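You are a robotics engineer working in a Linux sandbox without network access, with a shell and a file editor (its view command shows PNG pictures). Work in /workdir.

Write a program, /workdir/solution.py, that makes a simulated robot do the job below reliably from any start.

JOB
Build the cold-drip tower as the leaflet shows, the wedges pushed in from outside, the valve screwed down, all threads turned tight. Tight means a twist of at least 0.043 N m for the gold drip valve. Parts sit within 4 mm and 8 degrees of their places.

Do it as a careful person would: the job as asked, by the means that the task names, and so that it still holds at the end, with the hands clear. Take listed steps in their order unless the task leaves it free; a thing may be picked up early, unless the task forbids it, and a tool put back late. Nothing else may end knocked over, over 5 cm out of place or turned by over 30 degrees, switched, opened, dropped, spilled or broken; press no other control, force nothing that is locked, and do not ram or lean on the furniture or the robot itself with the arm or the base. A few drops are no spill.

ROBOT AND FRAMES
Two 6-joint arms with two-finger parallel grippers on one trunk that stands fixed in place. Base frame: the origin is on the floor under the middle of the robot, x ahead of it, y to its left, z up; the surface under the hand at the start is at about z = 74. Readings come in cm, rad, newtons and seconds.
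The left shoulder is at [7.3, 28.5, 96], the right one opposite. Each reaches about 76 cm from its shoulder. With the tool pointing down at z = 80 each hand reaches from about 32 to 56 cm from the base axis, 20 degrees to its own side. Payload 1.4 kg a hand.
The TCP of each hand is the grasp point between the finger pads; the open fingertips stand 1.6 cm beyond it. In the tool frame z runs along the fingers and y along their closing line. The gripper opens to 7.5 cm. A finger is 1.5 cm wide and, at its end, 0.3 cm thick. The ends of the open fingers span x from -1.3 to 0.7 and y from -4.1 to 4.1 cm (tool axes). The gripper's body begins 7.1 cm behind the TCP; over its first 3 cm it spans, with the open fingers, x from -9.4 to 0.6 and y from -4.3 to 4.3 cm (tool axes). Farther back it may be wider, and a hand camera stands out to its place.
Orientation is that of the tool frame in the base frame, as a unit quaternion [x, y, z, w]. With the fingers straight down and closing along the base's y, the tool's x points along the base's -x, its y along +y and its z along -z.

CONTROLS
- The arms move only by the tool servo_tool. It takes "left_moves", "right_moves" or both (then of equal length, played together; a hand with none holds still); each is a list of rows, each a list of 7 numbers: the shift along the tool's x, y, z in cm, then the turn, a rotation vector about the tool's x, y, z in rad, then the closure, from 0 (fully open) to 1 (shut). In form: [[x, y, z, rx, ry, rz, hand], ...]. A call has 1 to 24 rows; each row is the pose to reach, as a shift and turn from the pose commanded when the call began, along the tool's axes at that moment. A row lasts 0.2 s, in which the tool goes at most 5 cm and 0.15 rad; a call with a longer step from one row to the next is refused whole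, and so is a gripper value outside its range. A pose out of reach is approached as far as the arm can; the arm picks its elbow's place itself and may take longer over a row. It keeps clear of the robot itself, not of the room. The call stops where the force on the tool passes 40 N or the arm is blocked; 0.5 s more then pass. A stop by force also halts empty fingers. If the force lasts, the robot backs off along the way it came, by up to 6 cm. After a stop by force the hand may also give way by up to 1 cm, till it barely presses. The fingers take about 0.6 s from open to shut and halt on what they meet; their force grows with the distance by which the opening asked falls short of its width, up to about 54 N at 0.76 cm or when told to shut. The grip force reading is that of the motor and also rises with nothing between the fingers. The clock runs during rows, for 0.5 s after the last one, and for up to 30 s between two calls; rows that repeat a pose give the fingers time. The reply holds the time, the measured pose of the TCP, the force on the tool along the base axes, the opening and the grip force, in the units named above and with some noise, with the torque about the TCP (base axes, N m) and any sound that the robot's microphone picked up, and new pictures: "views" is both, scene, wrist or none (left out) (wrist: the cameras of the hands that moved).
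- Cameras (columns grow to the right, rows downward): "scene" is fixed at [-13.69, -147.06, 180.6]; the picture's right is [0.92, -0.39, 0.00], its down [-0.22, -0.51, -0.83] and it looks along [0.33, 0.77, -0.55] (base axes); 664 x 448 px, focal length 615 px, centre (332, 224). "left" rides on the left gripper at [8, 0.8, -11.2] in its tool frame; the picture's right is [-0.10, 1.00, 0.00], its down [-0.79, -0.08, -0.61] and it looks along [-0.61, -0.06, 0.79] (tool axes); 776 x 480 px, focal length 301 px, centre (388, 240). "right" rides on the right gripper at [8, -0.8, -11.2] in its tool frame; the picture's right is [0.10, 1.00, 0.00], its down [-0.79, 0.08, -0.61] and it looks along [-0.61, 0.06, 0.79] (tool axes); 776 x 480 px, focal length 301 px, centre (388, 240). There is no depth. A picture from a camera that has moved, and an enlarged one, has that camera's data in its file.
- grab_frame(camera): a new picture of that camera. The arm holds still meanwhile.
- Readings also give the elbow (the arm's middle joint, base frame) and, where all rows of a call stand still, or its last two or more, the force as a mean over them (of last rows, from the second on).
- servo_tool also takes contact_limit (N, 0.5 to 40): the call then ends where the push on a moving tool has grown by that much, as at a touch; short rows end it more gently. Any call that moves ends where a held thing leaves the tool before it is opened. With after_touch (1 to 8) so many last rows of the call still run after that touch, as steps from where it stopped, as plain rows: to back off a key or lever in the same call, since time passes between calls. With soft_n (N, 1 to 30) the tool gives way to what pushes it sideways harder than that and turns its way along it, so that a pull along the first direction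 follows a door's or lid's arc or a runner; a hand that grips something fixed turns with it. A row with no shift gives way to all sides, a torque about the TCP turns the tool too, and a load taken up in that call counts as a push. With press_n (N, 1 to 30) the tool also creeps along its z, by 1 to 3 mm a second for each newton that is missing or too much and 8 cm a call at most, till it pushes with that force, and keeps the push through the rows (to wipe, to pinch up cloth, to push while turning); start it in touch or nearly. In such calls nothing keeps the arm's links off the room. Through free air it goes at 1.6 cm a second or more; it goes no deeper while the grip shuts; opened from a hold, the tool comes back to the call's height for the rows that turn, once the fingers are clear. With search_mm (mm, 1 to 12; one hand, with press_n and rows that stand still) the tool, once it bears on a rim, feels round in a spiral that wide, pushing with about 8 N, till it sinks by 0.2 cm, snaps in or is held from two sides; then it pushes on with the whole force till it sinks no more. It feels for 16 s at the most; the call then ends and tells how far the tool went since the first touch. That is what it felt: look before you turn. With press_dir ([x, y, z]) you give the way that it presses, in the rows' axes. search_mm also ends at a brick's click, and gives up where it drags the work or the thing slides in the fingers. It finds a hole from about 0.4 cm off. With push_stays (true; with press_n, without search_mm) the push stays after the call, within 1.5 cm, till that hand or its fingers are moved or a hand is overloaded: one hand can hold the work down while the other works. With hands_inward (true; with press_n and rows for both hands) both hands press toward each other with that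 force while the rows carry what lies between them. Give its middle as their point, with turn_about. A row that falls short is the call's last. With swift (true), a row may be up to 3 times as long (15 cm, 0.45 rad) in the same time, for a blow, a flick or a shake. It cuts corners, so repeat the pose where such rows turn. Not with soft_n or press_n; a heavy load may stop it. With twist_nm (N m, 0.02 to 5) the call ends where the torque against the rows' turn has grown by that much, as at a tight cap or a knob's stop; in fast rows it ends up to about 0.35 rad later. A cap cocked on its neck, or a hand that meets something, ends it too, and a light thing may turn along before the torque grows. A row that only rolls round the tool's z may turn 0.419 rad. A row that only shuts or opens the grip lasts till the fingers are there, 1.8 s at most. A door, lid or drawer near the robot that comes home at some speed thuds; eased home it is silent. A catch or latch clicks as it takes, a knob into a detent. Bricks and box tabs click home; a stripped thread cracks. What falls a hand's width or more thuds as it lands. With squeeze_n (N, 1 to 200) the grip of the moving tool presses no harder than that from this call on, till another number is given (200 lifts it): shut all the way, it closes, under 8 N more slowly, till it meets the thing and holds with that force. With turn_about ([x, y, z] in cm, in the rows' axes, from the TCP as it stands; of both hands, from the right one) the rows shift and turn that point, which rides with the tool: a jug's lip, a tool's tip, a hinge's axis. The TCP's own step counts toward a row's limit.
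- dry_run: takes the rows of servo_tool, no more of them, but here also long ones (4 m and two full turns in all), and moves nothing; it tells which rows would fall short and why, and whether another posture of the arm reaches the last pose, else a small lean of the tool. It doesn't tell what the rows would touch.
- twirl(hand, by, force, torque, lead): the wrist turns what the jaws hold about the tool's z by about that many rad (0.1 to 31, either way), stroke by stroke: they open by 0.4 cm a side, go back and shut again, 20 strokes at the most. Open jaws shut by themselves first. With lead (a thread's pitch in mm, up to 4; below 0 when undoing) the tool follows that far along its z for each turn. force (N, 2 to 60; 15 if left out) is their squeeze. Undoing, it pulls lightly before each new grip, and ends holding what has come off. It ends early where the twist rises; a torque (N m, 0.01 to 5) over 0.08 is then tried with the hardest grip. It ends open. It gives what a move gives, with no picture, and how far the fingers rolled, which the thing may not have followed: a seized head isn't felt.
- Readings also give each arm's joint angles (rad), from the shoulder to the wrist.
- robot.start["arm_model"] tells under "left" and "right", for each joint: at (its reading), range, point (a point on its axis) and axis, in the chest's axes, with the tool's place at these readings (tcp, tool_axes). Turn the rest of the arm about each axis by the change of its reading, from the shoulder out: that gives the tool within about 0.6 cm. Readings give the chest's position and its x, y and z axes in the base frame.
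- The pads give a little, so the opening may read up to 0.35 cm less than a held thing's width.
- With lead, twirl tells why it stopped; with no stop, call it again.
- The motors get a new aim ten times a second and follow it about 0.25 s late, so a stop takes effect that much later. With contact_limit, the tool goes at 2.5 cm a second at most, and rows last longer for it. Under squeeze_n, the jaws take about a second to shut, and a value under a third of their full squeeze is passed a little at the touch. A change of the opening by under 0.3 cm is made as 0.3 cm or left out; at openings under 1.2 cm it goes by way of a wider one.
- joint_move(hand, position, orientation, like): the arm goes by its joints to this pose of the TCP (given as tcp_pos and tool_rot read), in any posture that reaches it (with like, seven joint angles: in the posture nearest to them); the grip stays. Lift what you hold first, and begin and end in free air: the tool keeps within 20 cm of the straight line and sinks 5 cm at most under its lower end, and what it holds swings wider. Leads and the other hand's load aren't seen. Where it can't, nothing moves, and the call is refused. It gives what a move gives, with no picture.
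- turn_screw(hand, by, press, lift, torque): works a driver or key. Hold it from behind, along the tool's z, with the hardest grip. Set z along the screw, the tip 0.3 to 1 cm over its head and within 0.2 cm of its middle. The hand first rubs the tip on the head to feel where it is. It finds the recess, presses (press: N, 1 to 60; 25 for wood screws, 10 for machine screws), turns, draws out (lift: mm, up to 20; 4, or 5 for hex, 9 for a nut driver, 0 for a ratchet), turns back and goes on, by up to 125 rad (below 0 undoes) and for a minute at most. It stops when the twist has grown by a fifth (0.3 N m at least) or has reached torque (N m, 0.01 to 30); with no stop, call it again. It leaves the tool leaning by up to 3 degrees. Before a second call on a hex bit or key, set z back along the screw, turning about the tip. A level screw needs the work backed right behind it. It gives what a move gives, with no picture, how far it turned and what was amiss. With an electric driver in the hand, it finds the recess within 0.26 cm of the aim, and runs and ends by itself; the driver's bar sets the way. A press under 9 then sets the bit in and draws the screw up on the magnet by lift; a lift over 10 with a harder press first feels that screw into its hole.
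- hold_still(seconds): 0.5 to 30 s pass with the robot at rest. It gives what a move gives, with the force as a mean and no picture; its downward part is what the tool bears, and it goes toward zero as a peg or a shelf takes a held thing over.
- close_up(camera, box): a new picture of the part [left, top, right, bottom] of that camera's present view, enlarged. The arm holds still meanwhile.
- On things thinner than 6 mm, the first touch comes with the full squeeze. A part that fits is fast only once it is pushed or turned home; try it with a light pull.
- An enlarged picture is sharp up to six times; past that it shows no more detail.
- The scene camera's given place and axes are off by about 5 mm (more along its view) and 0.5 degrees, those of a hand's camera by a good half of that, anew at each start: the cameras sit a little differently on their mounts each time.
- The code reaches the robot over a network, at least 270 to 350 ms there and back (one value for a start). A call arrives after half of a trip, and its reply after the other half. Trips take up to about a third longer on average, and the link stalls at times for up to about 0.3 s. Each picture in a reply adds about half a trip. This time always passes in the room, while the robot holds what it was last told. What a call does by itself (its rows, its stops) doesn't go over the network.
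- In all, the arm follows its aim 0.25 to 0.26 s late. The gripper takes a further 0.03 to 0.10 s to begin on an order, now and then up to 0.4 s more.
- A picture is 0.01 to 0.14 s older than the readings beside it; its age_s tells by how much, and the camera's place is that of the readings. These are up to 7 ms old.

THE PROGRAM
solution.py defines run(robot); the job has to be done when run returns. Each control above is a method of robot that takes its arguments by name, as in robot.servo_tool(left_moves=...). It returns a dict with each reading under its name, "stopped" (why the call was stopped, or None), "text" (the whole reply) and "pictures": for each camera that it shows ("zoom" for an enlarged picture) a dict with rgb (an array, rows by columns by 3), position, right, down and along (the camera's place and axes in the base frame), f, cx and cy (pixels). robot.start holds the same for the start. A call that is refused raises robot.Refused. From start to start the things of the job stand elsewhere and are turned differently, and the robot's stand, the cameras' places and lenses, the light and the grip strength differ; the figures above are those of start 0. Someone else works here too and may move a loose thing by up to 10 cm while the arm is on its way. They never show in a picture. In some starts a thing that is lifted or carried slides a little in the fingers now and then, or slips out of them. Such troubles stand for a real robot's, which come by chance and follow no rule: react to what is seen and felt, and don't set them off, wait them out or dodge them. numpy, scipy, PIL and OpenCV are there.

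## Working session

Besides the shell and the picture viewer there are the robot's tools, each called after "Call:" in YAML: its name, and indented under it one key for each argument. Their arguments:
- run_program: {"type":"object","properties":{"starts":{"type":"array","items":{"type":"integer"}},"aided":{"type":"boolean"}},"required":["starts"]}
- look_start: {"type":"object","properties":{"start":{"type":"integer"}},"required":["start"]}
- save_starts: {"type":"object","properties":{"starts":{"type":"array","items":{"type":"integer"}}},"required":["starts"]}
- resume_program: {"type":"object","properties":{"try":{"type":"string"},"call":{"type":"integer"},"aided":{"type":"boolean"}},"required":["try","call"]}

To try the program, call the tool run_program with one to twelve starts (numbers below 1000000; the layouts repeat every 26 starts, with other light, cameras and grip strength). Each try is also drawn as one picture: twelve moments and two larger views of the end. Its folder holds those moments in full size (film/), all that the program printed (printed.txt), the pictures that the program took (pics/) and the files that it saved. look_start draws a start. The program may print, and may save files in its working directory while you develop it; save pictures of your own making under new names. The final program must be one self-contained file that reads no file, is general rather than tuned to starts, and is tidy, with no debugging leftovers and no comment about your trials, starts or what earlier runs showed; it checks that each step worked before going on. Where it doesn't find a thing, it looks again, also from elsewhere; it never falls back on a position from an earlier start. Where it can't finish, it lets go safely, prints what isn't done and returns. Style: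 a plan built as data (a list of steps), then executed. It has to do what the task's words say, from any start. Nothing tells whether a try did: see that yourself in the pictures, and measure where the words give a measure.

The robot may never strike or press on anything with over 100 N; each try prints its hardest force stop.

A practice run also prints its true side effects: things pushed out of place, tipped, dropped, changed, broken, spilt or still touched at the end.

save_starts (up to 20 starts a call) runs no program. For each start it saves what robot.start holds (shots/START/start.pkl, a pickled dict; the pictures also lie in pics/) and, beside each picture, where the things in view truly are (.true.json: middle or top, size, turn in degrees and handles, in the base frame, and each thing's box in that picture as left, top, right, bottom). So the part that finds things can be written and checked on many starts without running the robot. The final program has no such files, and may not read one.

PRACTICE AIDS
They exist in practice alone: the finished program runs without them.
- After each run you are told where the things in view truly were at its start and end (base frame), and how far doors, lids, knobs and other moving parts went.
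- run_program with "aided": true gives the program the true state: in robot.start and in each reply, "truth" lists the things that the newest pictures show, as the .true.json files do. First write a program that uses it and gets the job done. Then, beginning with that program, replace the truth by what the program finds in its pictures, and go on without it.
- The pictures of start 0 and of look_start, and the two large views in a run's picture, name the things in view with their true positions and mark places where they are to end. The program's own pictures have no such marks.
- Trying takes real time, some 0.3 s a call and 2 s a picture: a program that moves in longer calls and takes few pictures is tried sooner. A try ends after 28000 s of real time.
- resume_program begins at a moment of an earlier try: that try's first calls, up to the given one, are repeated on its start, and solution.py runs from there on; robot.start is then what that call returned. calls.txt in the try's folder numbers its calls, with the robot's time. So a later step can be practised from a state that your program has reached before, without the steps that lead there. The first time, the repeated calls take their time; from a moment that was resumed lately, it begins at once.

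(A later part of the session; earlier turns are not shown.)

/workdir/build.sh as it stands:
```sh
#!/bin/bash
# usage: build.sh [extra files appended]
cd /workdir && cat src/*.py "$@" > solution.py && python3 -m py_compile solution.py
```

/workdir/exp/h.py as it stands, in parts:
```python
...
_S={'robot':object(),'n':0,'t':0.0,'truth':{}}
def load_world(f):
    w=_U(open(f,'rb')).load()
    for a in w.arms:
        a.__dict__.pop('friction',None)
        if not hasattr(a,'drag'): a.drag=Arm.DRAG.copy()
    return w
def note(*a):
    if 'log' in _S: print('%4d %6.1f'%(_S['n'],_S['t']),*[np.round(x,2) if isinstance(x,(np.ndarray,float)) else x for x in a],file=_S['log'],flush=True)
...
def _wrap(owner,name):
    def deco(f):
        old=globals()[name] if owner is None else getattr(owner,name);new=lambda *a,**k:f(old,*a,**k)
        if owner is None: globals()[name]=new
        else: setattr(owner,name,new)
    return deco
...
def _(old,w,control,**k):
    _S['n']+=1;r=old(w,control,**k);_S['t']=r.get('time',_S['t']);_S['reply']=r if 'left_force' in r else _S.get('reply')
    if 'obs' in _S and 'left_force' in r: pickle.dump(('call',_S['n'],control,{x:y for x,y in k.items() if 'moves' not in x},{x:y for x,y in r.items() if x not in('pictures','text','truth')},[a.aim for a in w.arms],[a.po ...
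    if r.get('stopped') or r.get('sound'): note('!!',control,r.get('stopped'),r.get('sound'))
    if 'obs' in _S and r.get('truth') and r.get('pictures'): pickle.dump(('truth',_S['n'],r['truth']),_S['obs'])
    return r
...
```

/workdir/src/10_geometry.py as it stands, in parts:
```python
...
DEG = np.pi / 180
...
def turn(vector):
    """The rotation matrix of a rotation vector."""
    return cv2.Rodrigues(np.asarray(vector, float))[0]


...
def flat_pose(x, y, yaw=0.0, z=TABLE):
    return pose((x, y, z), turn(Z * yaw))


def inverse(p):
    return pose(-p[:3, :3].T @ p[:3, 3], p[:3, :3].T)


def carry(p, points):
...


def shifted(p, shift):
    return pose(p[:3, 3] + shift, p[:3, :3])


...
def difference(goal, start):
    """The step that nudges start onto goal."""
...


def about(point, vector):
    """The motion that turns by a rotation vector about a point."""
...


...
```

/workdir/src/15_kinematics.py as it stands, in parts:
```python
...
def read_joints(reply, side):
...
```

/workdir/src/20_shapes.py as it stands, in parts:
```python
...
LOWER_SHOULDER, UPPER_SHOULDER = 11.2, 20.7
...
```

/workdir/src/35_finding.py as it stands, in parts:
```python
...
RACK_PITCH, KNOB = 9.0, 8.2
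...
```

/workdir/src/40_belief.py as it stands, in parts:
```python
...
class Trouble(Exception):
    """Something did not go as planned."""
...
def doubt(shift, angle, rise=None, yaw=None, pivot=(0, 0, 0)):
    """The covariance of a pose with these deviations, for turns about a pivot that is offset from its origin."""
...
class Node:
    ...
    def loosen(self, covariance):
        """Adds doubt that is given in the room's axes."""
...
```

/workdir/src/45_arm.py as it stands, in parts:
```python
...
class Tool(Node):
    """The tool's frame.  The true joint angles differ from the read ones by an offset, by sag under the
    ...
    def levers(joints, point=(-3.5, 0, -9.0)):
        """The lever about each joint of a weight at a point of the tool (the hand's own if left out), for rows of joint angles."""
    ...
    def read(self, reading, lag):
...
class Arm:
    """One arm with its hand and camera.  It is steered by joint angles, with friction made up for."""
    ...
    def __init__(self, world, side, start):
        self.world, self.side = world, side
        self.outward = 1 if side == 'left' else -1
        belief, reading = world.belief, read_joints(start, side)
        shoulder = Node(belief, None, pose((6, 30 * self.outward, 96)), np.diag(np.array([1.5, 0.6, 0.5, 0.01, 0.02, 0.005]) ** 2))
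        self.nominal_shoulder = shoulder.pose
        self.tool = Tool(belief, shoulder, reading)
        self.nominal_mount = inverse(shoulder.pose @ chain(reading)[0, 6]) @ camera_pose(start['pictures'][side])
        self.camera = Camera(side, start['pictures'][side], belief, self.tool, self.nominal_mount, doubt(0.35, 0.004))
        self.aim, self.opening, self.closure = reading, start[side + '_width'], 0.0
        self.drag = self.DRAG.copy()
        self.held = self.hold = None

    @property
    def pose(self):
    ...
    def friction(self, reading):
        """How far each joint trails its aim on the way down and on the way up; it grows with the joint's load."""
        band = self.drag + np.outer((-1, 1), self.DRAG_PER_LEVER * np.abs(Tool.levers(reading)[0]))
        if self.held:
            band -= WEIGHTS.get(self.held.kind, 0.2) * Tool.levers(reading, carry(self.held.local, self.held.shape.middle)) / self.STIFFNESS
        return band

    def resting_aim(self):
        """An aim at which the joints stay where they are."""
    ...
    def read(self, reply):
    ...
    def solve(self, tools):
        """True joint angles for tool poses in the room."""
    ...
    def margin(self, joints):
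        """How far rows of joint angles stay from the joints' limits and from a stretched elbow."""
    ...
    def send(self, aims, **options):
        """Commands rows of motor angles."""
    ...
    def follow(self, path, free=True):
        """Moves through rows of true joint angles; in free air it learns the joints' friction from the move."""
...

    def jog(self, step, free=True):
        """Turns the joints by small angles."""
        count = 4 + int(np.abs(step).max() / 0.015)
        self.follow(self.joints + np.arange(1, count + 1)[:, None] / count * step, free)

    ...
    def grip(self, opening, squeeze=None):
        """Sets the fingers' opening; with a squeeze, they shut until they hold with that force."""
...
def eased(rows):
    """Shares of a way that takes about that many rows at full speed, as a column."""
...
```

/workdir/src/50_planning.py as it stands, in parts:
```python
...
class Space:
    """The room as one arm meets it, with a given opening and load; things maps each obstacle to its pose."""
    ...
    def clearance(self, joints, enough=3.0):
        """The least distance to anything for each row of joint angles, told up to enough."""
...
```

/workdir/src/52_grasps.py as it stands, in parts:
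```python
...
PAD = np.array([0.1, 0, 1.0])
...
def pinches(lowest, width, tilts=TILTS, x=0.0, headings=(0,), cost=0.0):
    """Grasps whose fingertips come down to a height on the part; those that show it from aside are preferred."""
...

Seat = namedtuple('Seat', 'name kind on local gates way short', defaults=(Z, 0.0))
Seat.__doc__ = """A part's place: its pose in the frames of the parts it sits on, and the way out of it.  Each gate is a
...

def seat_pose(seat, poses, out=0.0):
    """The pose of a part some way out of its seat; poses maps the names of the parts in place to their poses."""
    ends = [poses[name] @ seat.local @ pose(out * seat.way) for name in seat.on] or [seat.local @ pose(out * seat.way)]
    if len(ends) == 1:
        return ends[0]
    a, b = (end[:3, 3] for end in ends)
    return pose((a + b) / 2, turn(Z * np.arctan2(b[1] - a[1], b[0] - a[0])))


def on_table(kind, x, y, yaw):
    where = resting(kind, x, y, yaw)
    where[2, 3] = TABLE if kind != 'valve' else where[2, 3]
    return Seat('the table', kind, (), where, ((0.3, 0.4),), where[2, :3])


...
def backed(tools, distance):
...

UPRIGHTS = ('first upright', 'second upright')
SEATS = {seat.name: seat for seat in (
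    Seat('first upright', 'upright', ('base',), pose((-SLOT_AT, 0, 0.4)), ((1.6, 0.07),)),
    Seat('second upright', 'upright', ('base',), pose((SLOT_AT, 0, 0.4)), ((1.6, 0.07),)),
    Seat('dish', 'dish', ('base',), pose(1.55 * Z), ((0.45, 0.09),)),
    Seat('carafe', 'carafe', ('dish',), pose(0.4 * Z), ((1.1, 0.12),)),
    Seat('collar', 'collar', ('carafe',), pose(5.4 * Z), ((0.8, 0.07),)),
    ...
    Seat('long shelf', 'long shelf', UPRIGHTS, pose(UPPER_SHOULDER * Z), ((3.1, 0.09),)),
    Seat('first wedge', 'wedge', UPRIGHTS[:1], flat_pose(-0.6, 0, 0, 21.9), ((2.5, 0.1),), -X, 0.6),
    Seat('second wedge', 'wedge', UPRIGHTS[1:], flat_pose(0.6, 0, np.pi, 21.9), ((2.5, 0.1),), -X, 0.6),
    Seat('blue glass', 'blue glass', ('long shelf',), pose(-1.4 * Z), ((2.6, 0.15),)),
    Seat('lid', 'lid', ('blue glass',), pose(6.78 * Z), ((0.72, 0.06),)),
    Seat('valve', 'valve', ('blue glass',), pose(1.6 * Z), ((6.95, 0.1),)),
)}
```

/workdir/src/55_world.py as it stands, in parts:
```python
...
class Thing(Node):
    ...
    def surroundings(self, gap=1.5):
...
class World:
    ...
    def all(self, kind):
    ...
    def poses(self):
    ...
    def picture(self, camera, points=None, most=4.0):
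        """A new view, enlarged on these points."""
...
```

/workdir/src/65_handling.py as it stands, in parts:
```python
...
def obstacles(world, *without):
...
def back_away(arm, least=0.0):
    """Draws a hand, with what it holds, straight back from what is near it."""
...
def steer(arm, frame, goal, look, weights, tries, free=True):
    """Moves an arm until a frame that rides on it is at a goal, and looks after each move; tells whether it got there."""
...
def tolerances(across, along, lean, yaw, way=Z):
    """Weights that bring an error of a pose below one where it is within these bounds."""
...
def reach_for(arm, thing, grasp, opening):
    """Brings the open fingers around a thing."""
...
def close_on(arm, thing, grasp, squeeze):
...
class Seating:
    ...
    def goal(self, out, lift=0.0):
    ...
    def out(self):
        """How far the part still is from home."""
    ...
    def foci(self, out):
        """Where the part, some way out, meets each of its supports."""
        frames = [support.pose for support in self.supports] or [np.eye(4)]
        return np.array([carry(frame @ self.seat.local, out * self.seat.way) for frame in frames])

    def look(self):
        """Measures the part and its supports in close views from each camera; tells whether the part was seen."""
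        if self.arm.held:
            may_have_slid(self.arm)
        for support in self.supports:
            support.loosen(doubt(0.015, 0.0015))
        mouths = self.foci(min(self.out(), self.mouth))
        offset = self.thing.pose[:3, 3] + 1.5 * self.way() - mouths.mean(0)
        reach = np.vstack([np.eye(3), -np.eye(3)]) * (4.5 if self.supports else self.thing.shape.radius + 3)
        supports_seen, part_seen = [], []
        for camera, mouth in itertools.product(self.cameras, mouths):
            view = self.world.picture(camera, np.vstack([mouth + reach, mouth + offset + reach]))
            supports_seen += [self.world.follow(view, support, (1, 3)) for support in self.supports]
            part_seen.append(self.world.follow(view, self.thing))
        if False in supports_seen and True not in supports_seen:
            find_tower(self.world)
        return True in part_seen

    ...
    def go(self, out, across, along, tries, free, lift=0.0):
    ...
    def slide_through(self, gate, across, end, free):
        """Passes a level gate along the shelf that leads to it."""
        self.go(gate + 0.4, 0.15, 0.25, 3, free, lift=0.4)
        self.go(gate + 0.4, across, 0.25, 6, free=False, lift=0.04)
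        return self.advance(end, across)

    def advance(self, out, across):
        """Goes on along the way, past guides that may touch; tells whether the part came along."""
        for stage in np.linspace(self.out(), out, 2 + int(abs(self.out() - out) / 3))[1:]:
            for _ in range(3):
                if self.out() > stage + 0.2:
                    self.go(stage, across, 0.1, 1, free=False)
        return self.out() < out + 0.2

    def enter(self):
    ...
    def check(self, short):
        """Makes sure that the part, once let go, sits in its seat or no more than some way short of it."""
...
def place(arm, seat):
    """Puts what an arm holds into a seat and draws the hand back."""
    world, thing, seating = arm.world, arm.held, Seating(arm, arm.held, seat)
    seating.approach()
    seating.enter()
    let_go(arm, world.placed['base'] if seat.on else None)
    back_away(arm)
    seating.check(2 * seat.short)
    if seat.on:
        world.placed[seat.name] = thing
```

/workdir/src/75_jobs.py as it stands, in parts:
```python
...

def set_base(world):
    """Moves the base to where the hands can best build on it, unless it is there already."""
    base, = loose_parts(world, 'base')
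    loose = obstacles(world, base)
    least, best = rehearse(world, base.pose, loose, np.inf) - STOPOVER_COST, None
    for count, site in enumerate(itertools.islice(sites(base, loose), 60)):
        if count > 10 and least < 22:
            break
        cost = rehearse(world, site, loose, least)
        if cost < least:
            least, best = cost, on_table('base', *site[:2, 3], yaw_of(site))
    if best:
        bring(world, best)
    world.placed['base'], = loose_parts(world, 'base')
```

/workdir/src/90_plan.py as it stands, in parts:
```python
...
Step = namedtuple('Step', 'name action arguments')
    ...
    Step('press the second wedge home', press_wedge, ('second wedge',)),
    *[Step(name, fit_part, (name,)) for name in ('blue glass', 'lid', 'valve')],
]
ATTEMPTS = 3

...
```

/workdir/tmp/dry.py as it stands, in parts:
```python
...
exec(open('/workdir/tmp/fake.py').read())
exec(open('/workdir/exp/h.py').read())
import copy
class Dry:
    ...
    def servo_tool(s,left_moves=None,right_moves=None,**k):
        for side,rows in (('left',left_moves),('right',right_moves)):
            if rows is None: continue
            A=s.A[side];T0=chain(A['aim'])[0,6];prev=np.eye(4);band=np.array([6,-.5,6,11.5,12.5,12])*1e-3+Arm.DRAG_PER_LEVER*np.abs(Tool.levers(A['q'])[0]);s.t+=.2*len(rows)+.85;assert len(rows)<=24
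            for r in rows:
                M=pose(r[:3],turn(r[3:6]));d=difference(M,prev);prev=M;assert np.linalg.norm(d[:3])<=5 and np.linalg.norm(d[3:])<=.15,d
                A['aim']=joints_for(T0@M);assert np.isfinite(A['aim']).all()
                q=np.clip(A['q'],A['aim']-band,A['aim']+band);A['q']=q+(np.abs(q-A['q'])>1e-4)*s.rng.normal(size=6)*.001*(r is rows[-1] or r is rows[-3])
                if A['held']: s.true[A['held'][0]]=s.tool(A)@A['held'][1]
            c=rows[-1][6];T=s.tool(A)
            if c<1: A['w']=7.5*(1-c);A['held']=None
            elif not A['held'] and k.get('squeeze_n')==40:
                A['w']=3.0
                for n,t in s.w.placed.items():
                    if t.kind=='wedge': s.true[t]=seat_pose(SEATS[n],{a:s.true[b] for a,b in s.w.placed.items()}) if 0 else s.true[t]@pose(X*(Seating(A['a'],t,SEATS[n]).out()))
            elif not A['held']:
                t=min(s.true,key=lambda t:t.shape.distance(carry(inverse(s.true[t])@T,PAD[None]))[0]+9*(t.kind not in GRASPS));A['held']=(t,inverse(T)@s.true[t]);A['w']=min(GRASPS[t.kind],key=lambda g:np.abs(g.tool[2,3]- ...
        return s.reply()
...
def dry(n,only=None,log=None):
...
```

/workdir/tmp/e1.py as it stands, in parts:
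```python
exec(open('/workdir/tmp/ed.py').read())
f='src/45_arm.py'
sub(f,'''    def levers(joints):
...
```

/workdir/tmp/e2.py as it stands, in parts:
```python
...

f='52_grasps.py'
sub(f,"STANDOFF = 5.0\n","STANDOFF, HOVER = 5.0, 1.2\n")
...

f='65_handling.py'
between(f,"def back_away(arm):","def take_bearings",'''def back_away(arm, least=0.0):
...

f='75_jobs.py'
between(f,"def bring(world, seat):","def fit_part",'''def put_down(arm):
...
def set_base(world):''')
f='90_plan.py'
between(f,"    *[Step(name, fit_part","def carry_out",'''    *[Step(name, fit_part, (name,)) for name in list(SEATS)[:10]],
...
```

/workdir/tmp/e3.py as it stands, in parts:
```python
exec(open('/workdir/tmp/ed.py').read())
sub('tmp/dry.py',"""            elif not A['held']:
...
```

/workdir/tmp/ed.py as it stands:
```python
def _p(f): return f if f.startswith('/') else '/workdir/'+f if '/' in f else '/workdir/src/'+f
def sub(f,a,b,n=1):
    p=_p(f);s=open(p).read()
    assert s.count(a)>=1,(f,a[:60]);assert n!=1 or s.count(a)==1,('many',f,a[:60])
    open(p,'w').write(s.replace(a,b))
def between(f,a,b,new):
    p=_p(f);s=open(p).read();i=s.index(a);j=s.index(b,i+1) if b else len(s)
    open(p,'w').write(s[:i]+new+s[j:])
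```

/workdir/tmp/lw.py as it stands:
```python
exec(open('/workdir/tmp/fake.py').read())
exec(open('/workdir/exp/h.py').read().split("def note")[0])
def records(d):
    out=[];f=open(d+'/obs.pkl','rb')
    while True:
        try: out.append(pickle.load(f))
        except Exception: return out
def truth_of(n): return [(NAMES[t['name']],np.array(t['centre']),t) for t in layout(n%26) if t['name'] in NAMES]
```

View /workdir/tmp/v.png

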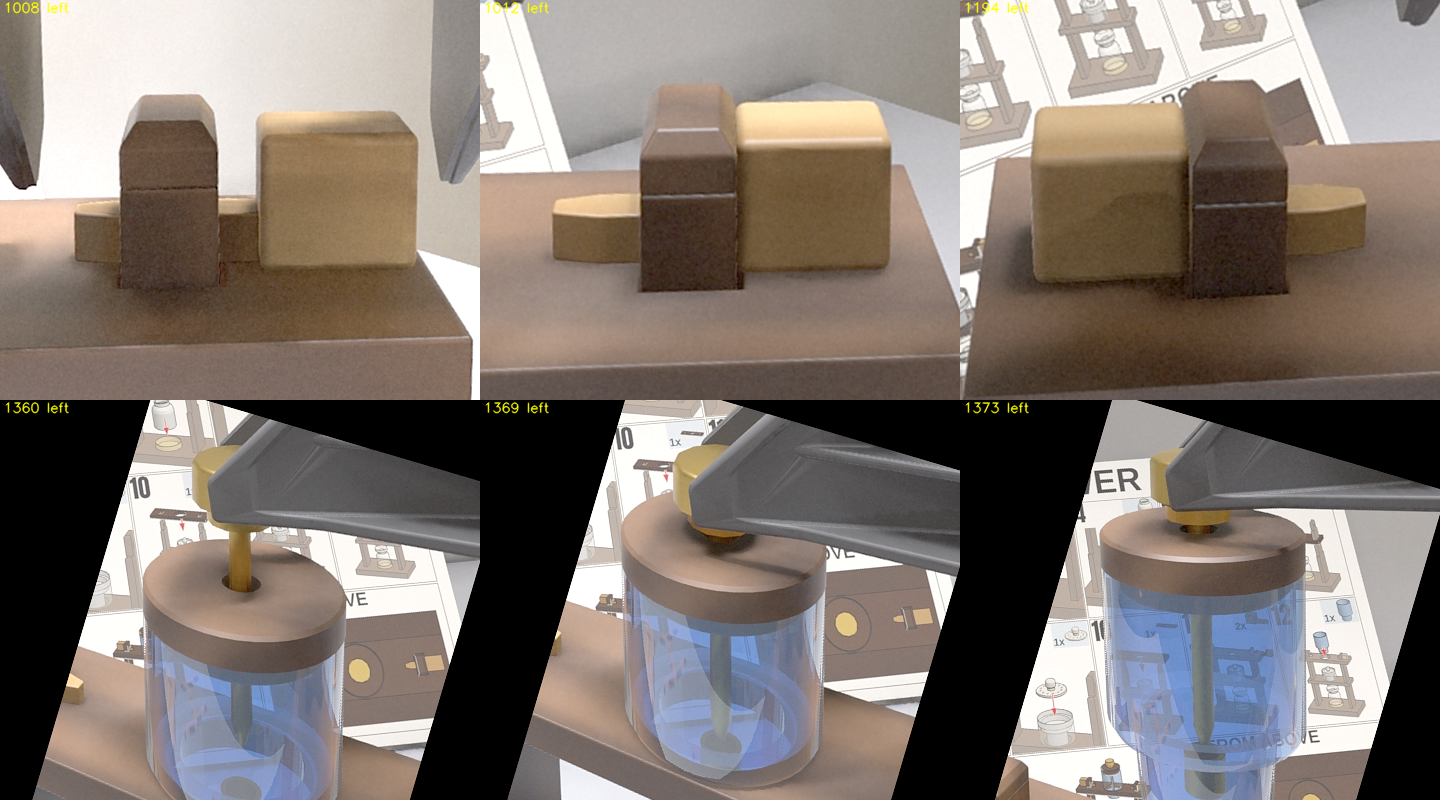

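```bash
cd /workdir
cat > tmp/e4.py <<'EOF'
exec(open('/workdir/tmp/ed.py').read())
f='52_grasps.py'
between(f,"def seat_pose(","def on_table",'''def seat_pose(seat, poses, out=0.0):
    """The pose of a part some way out of its seat; poses maps the names of the parts in place to their poses."""
    local = seat.local @ pose(out * seat.way)
    if seat.on == UPRIGHTS:
        a, b = (carry(poses[name], local[:3, 3]) for name in UPRIGHTS)
        return pose((a + b) / 2, turn(Z * np.arctan2(b[1] - a[1], b[0] - a[0])))
    if seat.kind == 'wedge':
        shelf, post = (poses[name] for name in seat.on)
        local = shifted(local, carry(inverse(shelf) @ post, (UPPER_SHOULDER + 1.6) * Z) * (1, 1, 0))
    return poses[seat.on[0]] @ local if seat.on else local


''')
sub(f,"UPRIGHTS = ('first upright', 'second upright')\nSEATS","SEATS")
sub(f,"Seat = namedtuple(","UPRIGHTS = ('first upright', 'second upright')\nSeat = namedtuple(")
between(f,"    Seat('first wedge'","    Seat('blue glass'","""    Seat('first wedge', 'wedge', ('long shelf', 'first upright'), flat_pose(-0.6, 0, 0, 1.28), ((2.5, 0.07),), -X, 1.0),
    Seat('second wedge', 'wedge', ('long shelf', 'second upright'), flat_pose(0.6, 0, np.pi, 1.28), ((2.5, 0.07),), -X, 1.0),
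""")
sub(f,"Seat('valve', 'valve', ('blue glass',), pose(1.6 * Z), ((6.95, 0.1),)),","Seat('valve', 'valve', ('lid',), pose(-5.18 * Z), ((6.95, 0.1),), Z, 0.25),")
f='65_handling.py'
between(f,'''        frames = [support.pose for support in self.supports] or [np.eye(4)]''',"    def look(self)",'''        if self.seat.on == UPRIGHTS:
            return np.array([carry(support.pose @ self.seat.local, out * Z) for support in self.supports])
        return self.goal(out)[None, :3, 3]

''')
sub(f,'''        self.go(gate + 0.4, across, 0.25, 6, free=False, lift=0.04)
''','''        self.go(gate + 0.3, across, 0.2, 6, free=False)
''')
sub(f,"self.go(gate + 0.4, 0.15, 0.25, 3, free, lift=0.4)","self.go(gate + 0.4, 0.2, 0.25, 3, free, lift=0.45)")
sub(f,"        return self.out() < out + 0.2\n","        return self.out() < out + 0.28\n")
sub(f,"seating.check(2 * seat.short)","seating.check(1.4 * seat.short)")
f='45_arm.py'
sub(f,"        self.held = self.hold = None\n","        self.held, self.hold, self.push = None, None, 0.0\n")
sub(f,'''        """How far each joint trails its aim on the way down and on the way up; it grows with the joint's load."""''',
'''        """How far each joint trails its aim on the way down and on the way up, with what the hand holds or pushes down."""''')
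sub(f,'''/ self.STIFFNESS
        return band
''','''/ self.STIFFNESS
        return band + self.push * Tool.levers(reading, PAD) / self.STIFFNESS
''')
sub(f,'''    def jog(self''','''    def circle(self, centre, angle, rise=0.0, free=True):
        """Swings the tool about the upright through a point."""
        start = self.pose
        self.follow(self.solve(np.array([shifted(about(centre, Z * angle * share) @ start, rise * min(4 * share, 1) * Z)
                                         for share in eased(abs(angle) / 0.125).ravel()])), free)

    def jog(self''')
f='75_jobs.py'
sub(f,'''def set_base(world):''','''def best_stroke(world, valve):
    """The arm and the grasp with which the valve's knob can be turned farthest in one go, and how far that is."""
    options, step = [], 10
    for arm, tilt in itertools.product(world.arms, (10, 15, 20, 25, 30, 40, 50)):
        grasps = pinches(7.45, 2.6, [tilt], headings=range(0, -720, -step))
        tools = valve.pose @ np.array([grasp.tool for grasp in grasps])
        joints = arm.solve(np.array([tools, tools + pose(0.8 * Z) - np.eye(4), backed(tools, 3.0)]))
        room = Space(arm, obstacles(world, valve, world.placed['lid']), KNOB_OPENING).clearance(np.nan_to_num(joints[0]))
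        fine = (arm.margin(joints).min(0) > 0.1) & (room > 1.5)
        for first in range(len(grasps) // 2):
            span = (np.cumprod(fine[first:first + 13]).sum() - 1) * step
            options.append((span - 1.5 * tilt + 20 * min(arm.margin(joints[:, first]).min(), 0.4), arm, grasps[first], span * DEG))
    return max(options, key=lambda option: option[0])[1:]


KNOB_OPENING = 5.0


def screw_down(world):
    """Turns the valve, stroke by stroke, until it sinks no more.

    The hand pushes down as it turns, so that the glass holds in its shelf until the twist is well over what is due."""
    valve, lid = world.placed['valve'], world.placed['lid']
    arm, grasp, span = best_stroke(world, valve)
    reach_for(arm, valve, grasp, KNOB_OPENING)

    def look():
        view = world.picture(arm.camera, np.vstack([lid.surroundings(1.0), carry(valve.pose, 10 * Z)[None]]))
        if not all([world.follow(view, lid), world.follow(view, valve)]):
            raise Trouble('the valve is not to be seen')

    heights = []
    for stroke in range(STROKES):
        look()
        heights.append((inverse(lid.pose) @ valve.pose)[2, 3] - SEATS['valve'].local[2, 3])
        knob = carry(valve.pose, KNOB * Z)
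        close_on(arm, valve, grasp, SQUEEZE)
        arm.push = PUSH
        try:
            arm.circle(knob, -span, free=False)
        finally:
            arm.push = 0.0
        arm.grip(KNOB_OPENING)
        arm.circle(knob, span, rise=0.5)
        world.placed['base'].loosen(doubt(0.1, 1e-3, rise=1e-3, yaw=0.01))
        valve.loosen(doubt(0.05, 0.01))
        look()
        steer(arm, arm.tool, lambda: valve.pose @ grasp.tool, look, tolerances(0.25, 0.15, 0.05, 0.1), 3)
    back_away(arm)
STROKES, PUSH, SQUEEZE = 12, 10, 20


def set_base(world):''')
f='90_plan.py'
sub(f,"'lid', 'valve')],\n","'lid', 'valve')],\n    Step('screw the valve down', screw_down, ()),\n")
sub('exp/h.py',"a.drag=Arm.DRAG.copy()","a.drag=Arm.DRAG.copy()\n        a.push=0.0")
open('/workdir/exp/h.py','a').write('''@_wrap(Arm,'circle')
def _(old,a,c,angle,*b,**k):
    p=a.pose;old(a,c,angle,*b,**k);r=_S['reply'];w=a.world;e=difference(a.pose,about(c,Z*angle)@p)
    T={t['name'].split()[-1]:(t['yaw'],t['centre'][2]) for t in _S.get('T',[]) if t['name'] in('gold drip valve','tall blue water glass','round walnut lid')}
    note('  circle %.0f'%(angle/DEG),(e[:3]*10).round(1),(e[3:]*1000).round(),'F',r[a.side+'_force'],r[a.side+'_torque'],'w',a.opening,'out %.3f'%((inverse(w.placed['lid'].pose)@w.placed['valve'].pose)[2,3]+5.18),T if angle<0 else '')
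''')
sub('exp/h.py',"    if 'obs' in _S and r.get('truth') and r.get('pictures'):","    if r.get('truth') and r.get('pictures'): _S['T']=r['truth']['things'] if isinstance(r['truth'],dict) and 'things' in r['truth'] else r['truth']\n    if 'obs' in _S and r.get('truth') and r.get('pictures'):")
EOF
python3 tmp/e4.py; ./build.sh exp/h.py; python3 tmp/dry.py 0; grep -A14 "STEP screw" tmp/dry0.txt | cut -c1-150; grep -l truth exp/*.py; python3 - <<'EOF'
import pickle,glob
for f in sorted(glob.glob('/workdir/runs/*/obs.pkl')):
    F=open(f,'rb')
    try:
        while True:
            r=pickle.load(F)
            if r[0]=='truth': print(f,str(r)[:300]);break
    except Exception: pass
EOF
```

```text
exp/e2.py
exp/e3.py
exp/e4.py
exp/h.py
/workdir/runs/019_start1/obs.pkl ('truth', 2, [{'name': 'walnut tower base', 'centre': [32.1, -15.6, 75.0], 'size': [21.0, 11.0, 2.0], 'yaw': -179.0, 'tilt': 0, 'foot_top_z': [74.0, 76.0]}, {'name': 'walnut upright', 'centre': [59.0, 23.0, 86.3], 'size': [1.2, 5.0, 23.8], 'yaw': -83.0, 'tilt': 0, 'foot_top_z': [74.4, 98.2]}, {'name
/workdir/runs/020_start1/obs.pkl ('truth', 107, [{'name': 'walnut tower base', 'centre': [32.1, -15.6, 75.0], 'size': [21.0, 11.0, 2.0], 'yaw': -179.0, 'tilt': 0, 'foot_top_z': [74.0, 76.0]}, {'name': 'walnut upright', 'centre': [59.0, 23.0, 86.3], 'size': [1.2, 5.0, 23.8], 'yaw': -83.0, 'tilt': 0, 'foot_top_z': [74.4, 98.2]}, {'naTraceback (most recent call last):
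  File "/workdir/tmp/dry.py", line 67, in <module>
    if len(sys.argv)==2: print(dry(sys.argv[1]))
                               ~~~^^^^^^^^^^^^^
  File "/workdir/tmp/dry.py", line 62, in dry
    if not carry_out(w,st): bad.append(st.name);break
           ~~~~~~~~~^^^^^^
  File "<string>", line 28, in <lambda>
  File "<string>", line 58, in _
  File "/workdir/src/90_plan.py", line 35, in carry_out
    step.action(world, *step.arguments)
    ~~~~~~~~~~~^^^^^^^^^^^^^^^^^^^^^^^^
  File "/workdir/src/75_jobs.py", line 76, in fit_part
    bring(world, SEATS[name])
    ~~~~~^^^^^^^^^^^^^^^^^^^^
  File "/workdir/src/75_jobs.py", line 67, in bring
    place(arm, goal)
    ~~~~~^^^^^^^^^^^
  File "/workdir/src/65_handling.py", line 333, in place
    seating.approach()
    ~~~~~~~~~~~~~~~~^^
  File "<string>", line 28, in <lambda>
  File "<string>", line 87, in _
  File "/workdir/src/65_handling.py", line 235, in approach
    costs = giving_costs(arm, seat, world.poses(), obstacles(world, thing), [hold])[0]
            ~~~~~~~~~~~~^^^^^^^^^^^^^^^^^^^^^^^^^^^^^^^^^^^^^^^^^^^^^^^^^^^^^^^^^^^
  File "/workdir/src/52_grasps.py", line 102, in giving_costs
    stations = [seat_pose(seat, poses, out) for out in np.linspace(seat.short, seat.gates[0][0] + 0.5, 3)]
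                ~~~~~~~~~^^^^^^^^^^^^^^^^^^
  File "/workdir/src/52_grasps.py", line 57, in seat_pose
    shelf, post = (poses[name] for name in seat.on)
    ^^^^^^^^^^^
ValueError: not enough values to unpack (expected 2, got 0)
```

```bash
cd /workdir && sed -i "s/    if seat.kind == 'wedge':/    if len(seat.on) == 2:/" src/52_grasps.py && ./build.sh exp/h.py; python3 tmp/dry.py 0; grep -A12 "STEP screw" tmp/dry0.txt | cut -c1-150
```

```text
screw the valve down: the fingers missed the valve
screw the valve down: the fingers do not get to the valve
screw the valve down: the fingers do not get to the valve
0: robot 1510s pics 494 cpu 35s ['screw the valve down']
 880 1405.9 STEP screw the valve down
 889 1429.6   steer r tool z32.78 [0.9 0.3 0.2] [ 0 -4  2] x0.4 F [0, 0, 0] w 5.0  r:upr90 r:sho90 r:rac90 r:wed90 r:lid90 r:bas- r:spr- r:val90 r:val
 891 1432.7   steer r tool z31.05 [0.3 0.3 0.6] [ 1 -3  1] x0.3 F [0, 0, 0] w 5.0  r:val90
 894 1440.7   circle -100 [-19.9  -3.5 -33.7] [-44. 152.  17.] F [0, 0, 0] [0, 0, 0] w 2.5 out 0.291 {}
 896 1447.0   circle 100 [-1.1 -0.1  4.3] [-2.  6.  0.] F [0, 0, 0] [0, 0, 0] w 5.0 out 0.291 
 899 1451.3   steer r tool z27.93 [ 1.   1.4 -1.1] [  2  -5 -10] x0.7 F [0, 0, 0] w 5.0  r:lid90 r:val90 r:lid90 r:val90 r:lid90 r:val90
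 902 1456.1 TROUBLE the fingers missed the valve
 911 1472.7   steer r tool z27.43 [-21.2 -10.7   3.1] [-46  88  -6] x13.3 F [0, 0, 0] w 5.0 90 r:lon90 r:sho- r:upr- r:bas- r:dis- r:wed90 r:rac90 r:v
 913 1476.0   steer r tool z27.47 [-21.8 -11.4   2.7] [-48  90  -1] x13.6 F [0, 0, 0] w 5.0  r:val90
 915 1479.3   steer r tool z27.43 [-21.9 -11.4   3.1] [-48  89  -1] x13.7 F [0, 0, 0] w 5.0  r:val90
 917 1482.6   steer r tool z27.47 [-22.1 -11.5   2.7] [-49  91  -1] x13.8 F [0, 0, 0] w 5.0  r:val90
 917 1482.6 TROUBLE the fingers do not get to the valve
 926 1499.5   steer r tool z27.48 [-21.6 -11.6   2.5] [-48  90  -1] x13.5 F [0, 0, 0] w 5.0 90 r:lon90 r:sho- r:upr- r:bas- r:dis- r:wed90 r:lid90 r:v
```

```bash
cd /workdir && cat > tmp/e5.py <<'EOF'
exec(open('/workdir/tmp/ed.py').read())
sub('45_arm.py','''    def jog(self''','''    def bear_down(self, force):
        """From now on the hand pushes down with this force on what it grips."""
        self.push = force
        self.send(np.linspace(self.aim, self.resting_aim(), 5)[1:])

    def jog(self''')
sub('75_jobs.py','''        arm.push = PUSH
        try:
            arm.circle(knob, -span, free=False)
        finally:
            arm.push = 0.0
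''','''        try:
            arm.bear_down(PUSH)
            arm.circle(knob, -span, free=False)
        finally:
            arm.bear_down(0.0)
''')
sub('tmp/dry.py',"q=np.clip(A['q'],A['aim']-band,A['aim']+band);","c=A['aim']-A['a'].friction(A['q']).mean(0);q=np.clip(A['q'],c-band,c+band);")
EOF
python3 tmp/e5.py; ./build.sh exp/h.py; python3 tmp/dry.py 0; grep -A8 "STEP screw" tmp/dry0.txt | cut -c1-150
```

```text
0: robot 1612s pics 470 cpu 36s []
 813 1336.2 STEP screw the valve down
 822 1358.3   steer r tool z32.51 [0.4 0.  0.1] [ 0 -2  2] x0.2 F [0, 0, 0] w 5.0  r:upr90 r:sho90 r:rac90 r:wed90 r:lid90 r:bas- r:spr- r:val90 r:val
 824 1361.4   steer r tool z30.84 [ 0.2  0.1 -0.1] [0 0 0] x0.2 F [0, 0, 0] w 5.0  r:val90
 828 1370.8   circle -100 [0.7 0.4 0.3] [ 2. -3. -1.] F [0, 0, 0] [0, 0, 0] w 2.5 out 0.310 {}
 831 1378.8   circle 100 [-0.2 -0.1  5. ] [-0.  1. -0.] F [0, 0, 0] [0, 0, 0] w 5.0 out 0.310 
 834 1382.1   steer r tool z30.90 [ 0.3 -0.  -0. ] [-9 23 20] x0.5 F [0, 0, 0] w 5.0  r:lid90 r:val90 r:lid90 r:val90 r:lid90 r:val90
 838 1391.5   circle -100 [0.9 0.5 0.8] [ 3. -4. -1.] F [0, 0, 0] [0, 0, 0] w 2.5 out 0.375 {}
 841 1399.5   circle 100 [-0.2  0.2  5.2] [1. 1. 1.] F [0, 0, 0] [0, 0, 0] w 5.0 out 0.375 
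 844 1403.4   steer r tool z30.95 [ 0.2 -0.1 -0.7] [-7 36  5] x0.7 F [0, 0, 0] w 5.0  r:lid90 r:val90 r:lid90 r:val90 r:lid90 r:val90
```

Call:
resume_program:
  try: "027_start0"
  call: 1307
  aided: true

```text
start 0: the program ran to its end; ended at 2328 s after 209 calls; force stops 0; side effects: none; picture: runs/028_start0/film.png
truly, at the start (base frame, cm): walnut tower base middle [41.1, -10.5, 75.0], turned -86.0 degrees; walnut upright middle [51.2, 18.8, 86.3], turned -83.0 degrees; bamboo wedge middle [30.2, 1.9, 74.9], turned -21.0 degrees; walnut upright middle [52.2, 9.9, 86.3], turned -83.0 degrees; bamboo wedge middle [28.6, -9.2, 74.9], turned -147.0 degrees; short walnut shelf middle [29.6, 19.9, 75.8], turned -99.0 degrees; long walnut shelf middle [38.5, 18.5, 75.8], turned -99.0 degrees; gold drip dish middle [27.1, -26.9, 74.7], turned -69.0 degrees; small glass carafe middle [58.2, -38.7, 77.1], turned 125.0 degrees; white carafe collar middle [43.8, -56.0, 74.9], turned -94.0 degrees; short brewing glass middle [58.2, -18.3, 76.6], turned 128.0 degrees; steel tea basket middle [23.1, -36.3, 76.3], turned -24.0 degrees; white drip spreader middle [47.8, -38.4, 75.0], turned -154.0 degrees; tall blue water glass middle [47.4, -28.7, 77.7], turned -14.0 degrees; round walnut lid middle [26.1, -46.2, 74.8], turned -21.0 degrees; gold drip valve middle [38.3, -31.4, 74.8], turned -129.0 degrees
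truly, at the end (base frame, cm): walnut tower base middle [40.0, -11.0, 75.0], turned -130.0 degrees; walnut upright middle [35.3, -16.5, 86.3], turned -130.0 degrees; bamboo wedge middle [35.0, -16.8, 97.1], turned -132.0 degrees; walnut upright middle [44.7, -5.6, 86.3], turned -131.0 degrees; bamboo wedge middle [45.1, -5.0, 97.1], turned 52.0 degrees; short walnut shelf middle [40.0, -11.0, 86.2], turned -131.0 degrees; long walnut shelf middle [40.0, -11.0, 95.6], turned -131.0 degrees; gold drip dish middle [40.0, -11.0, 76.2], turned -65.0 degrees; small glass carafe middle [39.9, -10.9, 79.0], turned 99.0 degrees; short brewing glass middle [39.9, -11.0, 86.9], turned 163.0 degrees; steel tea basket middle [39.8, -11.0, 88.1], turned -35.0 degrees; white drip spreader middle [39.8, -11.1, 90.8], turned -61.0 degrees; tall blue water glass middle [39.9, -11.0, 97.4], turned 27.0 degrees; round walnut lid middle [39.9, -11.1, 101.3], turned -25.0 degrees; gold drip valve middle [39.9, -11.0, 99.6], turned 170.0 degrees; leaflet middle [75.5, -16.9, 87.3], turned -90.0 degrees
```

```bash
cd /workdir && grep -v "steer . tool" runs/028_start0/log.txt | cut -c1-230 | sed 's/ F \[.*\] w / w /' | awk 'NR>4'
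```

```text
1328 1963.2 PLACE valve
1339 1985.1   cams [[27.0, -12.0, 107.0], [40.0, 15.0, 109.0]]
1342 1989.2   steer r valve z29.49 [0.4 0.  5.1] [15 -6  0] x1.3 w 2.48 l:lid79 r:lid- r:val97 l:lid81 l:val89 r:lid- r:val100 l:lid81 l:val92
1345 1992.4   steer r valve z30.04 [ 1.6  0.8 -0.4] [1 5 2] x0.5 w 2.48  r:lid- r:val98 l:lid81 l:val92
1348 1995.8   steer r valve z28.35 [ 2.2 -1.4  3.6] [ 15 -14  -9] x2.8 w 2.48  r:lid- r:val98 l:lid81 l:val95
1351 1999.2   steer r valve z28.53 [0.9 0.7 1.7] [ 9 -8  6] x1.2 w 2.48  r:lid- r:val100 l:lid82 l:val95
1354 2002.5   steer r valve z28.51 [0.8 0.9 1.9] [10 -9  8] x1.2 w 2.48  r:lid- r:val98 l:lid81 l:val96
1357 2005.7   steer r valve z28.51 [0.8 0.9 2. ] [10 -8  8] x1.2 w 2.48  r:lid- r:val98 l:lid81 l:val96
1360 2008.9   steer r valve z28.78 [-0.7 -0.5 -0.8] [0 2 8] x0.8 w 2.48  r:lid- r:val100 l:lid81 l:val95
1363 2012.3   DROP valve True gate 6.95 out 6.65 [-1.1 -0.9]  r:lid98 r:val100 l:lid82 l:val98
1366 2016.0   steer r valve z25.81 [ 0.1 -0.5  0.8] [ 2 -4 -3] x0.8 w 2.48  r:lid87 r:val100 l:lid81 l:val100
1369 2019.7   steer r valve z23.63 [-0.1 -0.1  1.2] [ 7 -9  0] x1.2 w 2.48  r:lid96 r:val96 l:lid81 l:val95
1372 2023.4   steer r valve z21.57 [0.  0.2 0.4] [2 0 2] x0.4 w 2.48  r:lid59 r:val94 l:lid74 l:val95
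1376 2029.1   check [ 0.   0.1 -2.5  1.5  2.2  2.8] lid77 r:val100 l:lid74 l:val96
1377 2031.5 SNAP valve cpu 5
1377 2031.5 STEP screw the valve down
1392 2066.8   circle -120 [ 1.   0.4 -1.6] [-6. -2. -2.] w 2.48 out 0.239 {'glass': (21.0, 97.4), 'lid': (-33.0, 101.3), 'valve': (165.0, 99.9)}
1395 2075.2   circle 120 [ 0.1 -1.3  3.4] [-7.  3. -6.] w 5.0 out 0.239 
1402 2088.0   circle -120 [ 2.1 -0.3 -1.3] [-5. -7. -1.] w 2.48 out 0.180 {'glass': (21.0, 97.4), 'lid': (-33.0, 101.3), 'valve': (45.0, 99.9)}
1405 2096.5   circle 120 [ 0.3 -1.1  4.2] [-6. -1. -1.] w 4.97 out 0.180 
1412 2109.8   circle -120 [ 1.2 -0.3 -1.6] [-6.  2.  2.] w 2.48 out 0.142 {'glass': (21.0, 97.4), 'lid': (-33.0, 101.3), 'valve': (-76.0, 99.8)}
1415 2118.2   circle 120 [ 1.5 -1.1  3.9] [-2.  1. -2.] w 5.0 out 0.142 
1422 2131.2   circle -120 [ 1.5  0.7 -1.5] [-5. -3. -1.] w 2.48 out 0.104 {'glass': (21.0, 97.4), 'lid': (-33.0, 101.3), 'valve': (164.0, 99.8)}
1425 2139.6   circle 120 [-0.2 -0.5  4.3] [-4.  1.  0.] w 5.0 out 0.104 
1436 2158.0   circle -120 [ 2.  -0.4 -0.7] [-5. -4. -3.] w 2.48 out 0.069 {'glass': (21.0, 97.4), 'lid': (-33.0, 101.3), 'valve': (44.0, 99.8)}
1439 2166.6   circle 120 [ 1.5 -0.6  5. ] [ 2. -1. -6.] w 4.97 out 0.069 
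1446 2179.6   circle -120 [ 1.9 -0.4 -0.2] [-5. -4. -4.] w 2.48 out 0.037 {'glass': (21.0, 97.4), 'lid': (-33.0, 101.3), 'valve': (-77.0, 99.7)}
1449 2188.2   circle 120 [0.9 0.9 5.2] [-1. -1. -4.] w 5.0 out 0.037 
1456 2201.2   circle -120 [ 0.9 -0.7 -1.3] [-8.  3. -2.] w 2.48 out 0.004 {'glass': (21.0, 97.4), 'lid': (-33.0, 101.3), 'valve': (163.0, 99.7)}
1459 2209.7   circle 120 [1.  0.5 5.3] [ 1.  4. -3.] w 4.97 out 0.004 
1466 2223.3   circle -120 [ 2.1  0.  -0.6] [-5. -2. -1.] w 2.48 out -0.025 {'glass': (21.0, 97.4), 'lid': (-33.0, 101.3), 'valve': (42.0, 99.7)}
1469 2231.9   circle 120 [-0.5  0.3  4.4] [ 6.  5. -1.] w 4.97 out -0.025 
1476 2244.6   circle -120 [ 0.9  0.7 -0.9] [-8.  1.  6.] w 2.48 out -0.063 {'glass': (21.0, 97.4), 'lid': (-33.0, 101.3), 'valve': (-78.0, 99.6)}
1479 2253.1   circle 120 [0.1 0.2 4. ] [2. 2. 2.] w 5.0 out -0.063 
1486 2266.1   circle -120 [ 1.1  2.  -1.1] [-0. -5. -2.] w 2.48 out -0.097 {'glass': (18.0, 97.4), 'lid': (-35.0, 101.3), 'valve': (162.0, 99.6)}
1489 2274.5   circle 120 [-0.5  0.1  4.1] [ 1.  8. -5.] w 4.97 out -0.097 
1498 2290.5   circle -120 [ 0.8  0.6 -0.8] [-12.  -0.   1.] w 2.48 out -0.092 {'glass': (-95.0, 97.4), 'lid': (-148.0, 101.3), 'valve': (48.0, 99.6)}
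1501 2298.9   circle 120 [-0.3  0.1  5.9] [ 0.  5. -6.] w 5.0 out -0.092 
1508 2312.1   circle -120 [ 1.1  0.9 -1.8] [-7.  3. -0.] w 2.48 out -0.090 {'glass': (146.0, 97.4), 'lid': (93.0, 101.3), 'valve': (-71.0, 99.6)}
1511 2320.8   circle 120 [ 0.  -0.1  4.9] [ 2. -0.  0.] w 5.0 out -0.090 
1516 2328.0 SNAP screw the valve down cpu 9
```

```bash
cd /workdir && grep "circle -" runs/028_start0/log.txt | sed 's/.* F / F /; s/ w .*//' ; grep "circle 1" runs/028_start0/log.txt | sed 's/.* F / F /; s/ w .*//' | tail -2; cat > tmp/g5.py <<'EOF'
exec(open('/workdir/tmp/lw.py').read())
d=glob.glob('/workdir/runs/*'+sys.argv[1])[0];side=sys.argv[2];i=0 if side=='left' else 1
for r in records(d):
    if r[0]=='call' and any(int(a)<=r[1]<=int(b) for a,b in zip(sys.argv[3::2],sys.argv[4::2])):
        q=read_joints(r[4],side);print(r[1],r[2][:5],r[3],'lag',np.round((r[5][i]-q)*1000).astype(int),'F',r[4][side+'_force'],r[4][side+'_torque'],r[4][side+'_width'],r[4][side+'_finger_force'],'tilt %.0f'%(np.arccos(-r[6][i][2,2])/DEG),r[4].get('stopped') or '')
EOF
python3 tmp/g5.py 028_start0 right 1463 1468 1495 1500
```

```text
 F [-1.4, -4.9, 6.5] [0.07, 0.01, 0.09]
 F [-1.5, -5.4, 6.5] [0.01, 0.05, 0.05]
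 F [-2.2, -6.3, 7.1] [0.07, -0.03, 0.08]
 F [-2.2, -5.7, 7.5] [0.16, -0.01, 0.08]
 F [-0.8, -4.9, 7.4] [0.06, 0.04, 0.04]
 F [-1.4, -5.8, 7.1] [0.13, -0.02, 0.08]
 F [-1.9, -5.9, 7.8] [0.09, 0.05, 0.04]
 F [-2.3, -5.6, 6.5] [0.16, -0.06, 0.04]
 F [-1.7, -6.6, 6.6] [0.09, -0.04, 0.19]
 F [-1.2, -6.8, 5.1] [0.2, -0.09, 0.18]
 F [-2.6, -5.6, 5.7] [0.09, -0.07, 0.19]
 F [-2.2, -5.0, 6.8] [0.16, -0.08, 0.15]
 F [-7.4, 1.1, -5.0] [-0.05, -0.05, -0.08]
 F [-8.0, 1.3, -4.5] [-0.11, -0.04, -0.07]
1464 servo {'squeeze_n': 20} lag [-2 15 -2 13 11  5] F [-1.0, 0.6, 0.7] [-0.05, 0.02, -0.04] 2.48 8.5 tilt 49 
1465 servo {} lag [ -2  30  14  44 -68   5] F [-0.7, 0.8, 5.7] [0.14, 0.09, -0.01] 2.48 16.0 tilt 48 
1466 servo {} lag [ 11  60  11  52  84 -22] F [-2.3, -5.6, 6.5] [0.16, -0.06, 0.04] 2.48 16.5 tilt 49 
1467 servo {} lag [ 6 19 -4 18 24 -9] F [-1.0, -3.7, -0.2] [0.11, 0.04, 0.03] 2.48 16.5 tilt 49 
1468 servo {} lag [ 8 15 -6 17 10 -9] F [2.0, 2.1, 2.6] [-0.04, -0.08, 0.0] 4.97 0.1 tilt 49 
1496 servo {'squeeze_n': 20} lag [ -3  16 -22  10   9   4] F [-4.8, 1.3, 0.1] [-0.08, -0.11, 0.0] 2.48 12.3 tilt 50 
1497 servo {} lag [ -3  30  13  41 -72   2] F [-3.3, 0.1, 3.9] [0.12, -0.07, -0.07] 2.48 16.3 tilt 49 
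1498 servo {} lag [  6  58  12  49  89 -21] F [-2.6, -5.6, 5.7] [0.09, -0.07, 0.19] 2.48 16.0 tilt 49 
1499 servo {} lag [  7  18  -1  21  21 -11] F [1.3, 0.2, 4.3] [0.11, 0.02, 0.11] 2.48 16.2 tilt 50 
1500 servo {} lag [ 6 15 -1 17 10 -9] F [0.7, -1.3, 1.2] [-0.03, -0.08, 0.03] 5.0 0.0 tilt 50 
```

```bash
cd /workdir && cat > tmp/g6.py <<'EOF'
exec(open('/workdir/tmp/lw.py').read())
d=glob.glob('/workdir/runs/*'+sys.argv[1])[0];last=None
for r in records(d):
    if r[0]=='truth':
        S=[t for t in r[2] if t['name']=='long walnut shelf'];W=[t for t in r[2] if 'wedge' in t['name']]
        if S and W:
            o=(S[0]['centre'],[(round(float(np.linalg.norm(np.subtract(t['centre'],S[0]['centre'])[:2])),1),t['yaw'],t['centre'][2]) for t in W])
            if o!=last: print(r[1],o)
            last=o
EOF
python3 tmp/g6.py 028_start0 | awk 'NR<12 || NR%4==0' | head -30; P="(0.3,0,0.7)" python3 tmp/z1.py 028_start0 wedge 3.2 1330 1383 1500
```

```text
1315 ([40.0, -11.1, 95.6], [(7.7, -131.0, 97.1), (7.6, 49.0, 97.1)])
1371 ([40.0, -11.1, 95.6], [(7.5, -131.0, 97.1), (7.7, 49.0, 97.1)])
1375 ([40.0, -11.1, 95.6], [(7.7, -131.0, 97.1), (7.6, 49.0, 97.1)])
1396 ([40.0, -11.0, 95.6], [(7.7, -131.0, 97.1), (7.7, 50.0, 97.1)])
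1470 ([40.0, -10.9, 95.6], [(7.7, -131.0, 97.1), (7.7, 50.0, 97.1)])
1480 ([40.0, -11.0, 95.6], [(7.7, -131.0, 97.1), (7.7, 50.0, 97.1)])
1490 ([40.0, -11.0, 95.6], [(7.7, -131.0, 97.1), (7.7, 51.0, 97.1)])
1502 ([40.0, -11.0, 95.6], [(7.7, -131.0, 97.1), (7.9, 51.0, 97.1)])
1512 ([40.0, -11.0, 95.6], [(7.7, -132.0, 97.1), (7.9, 52.0, 97.1)])
```

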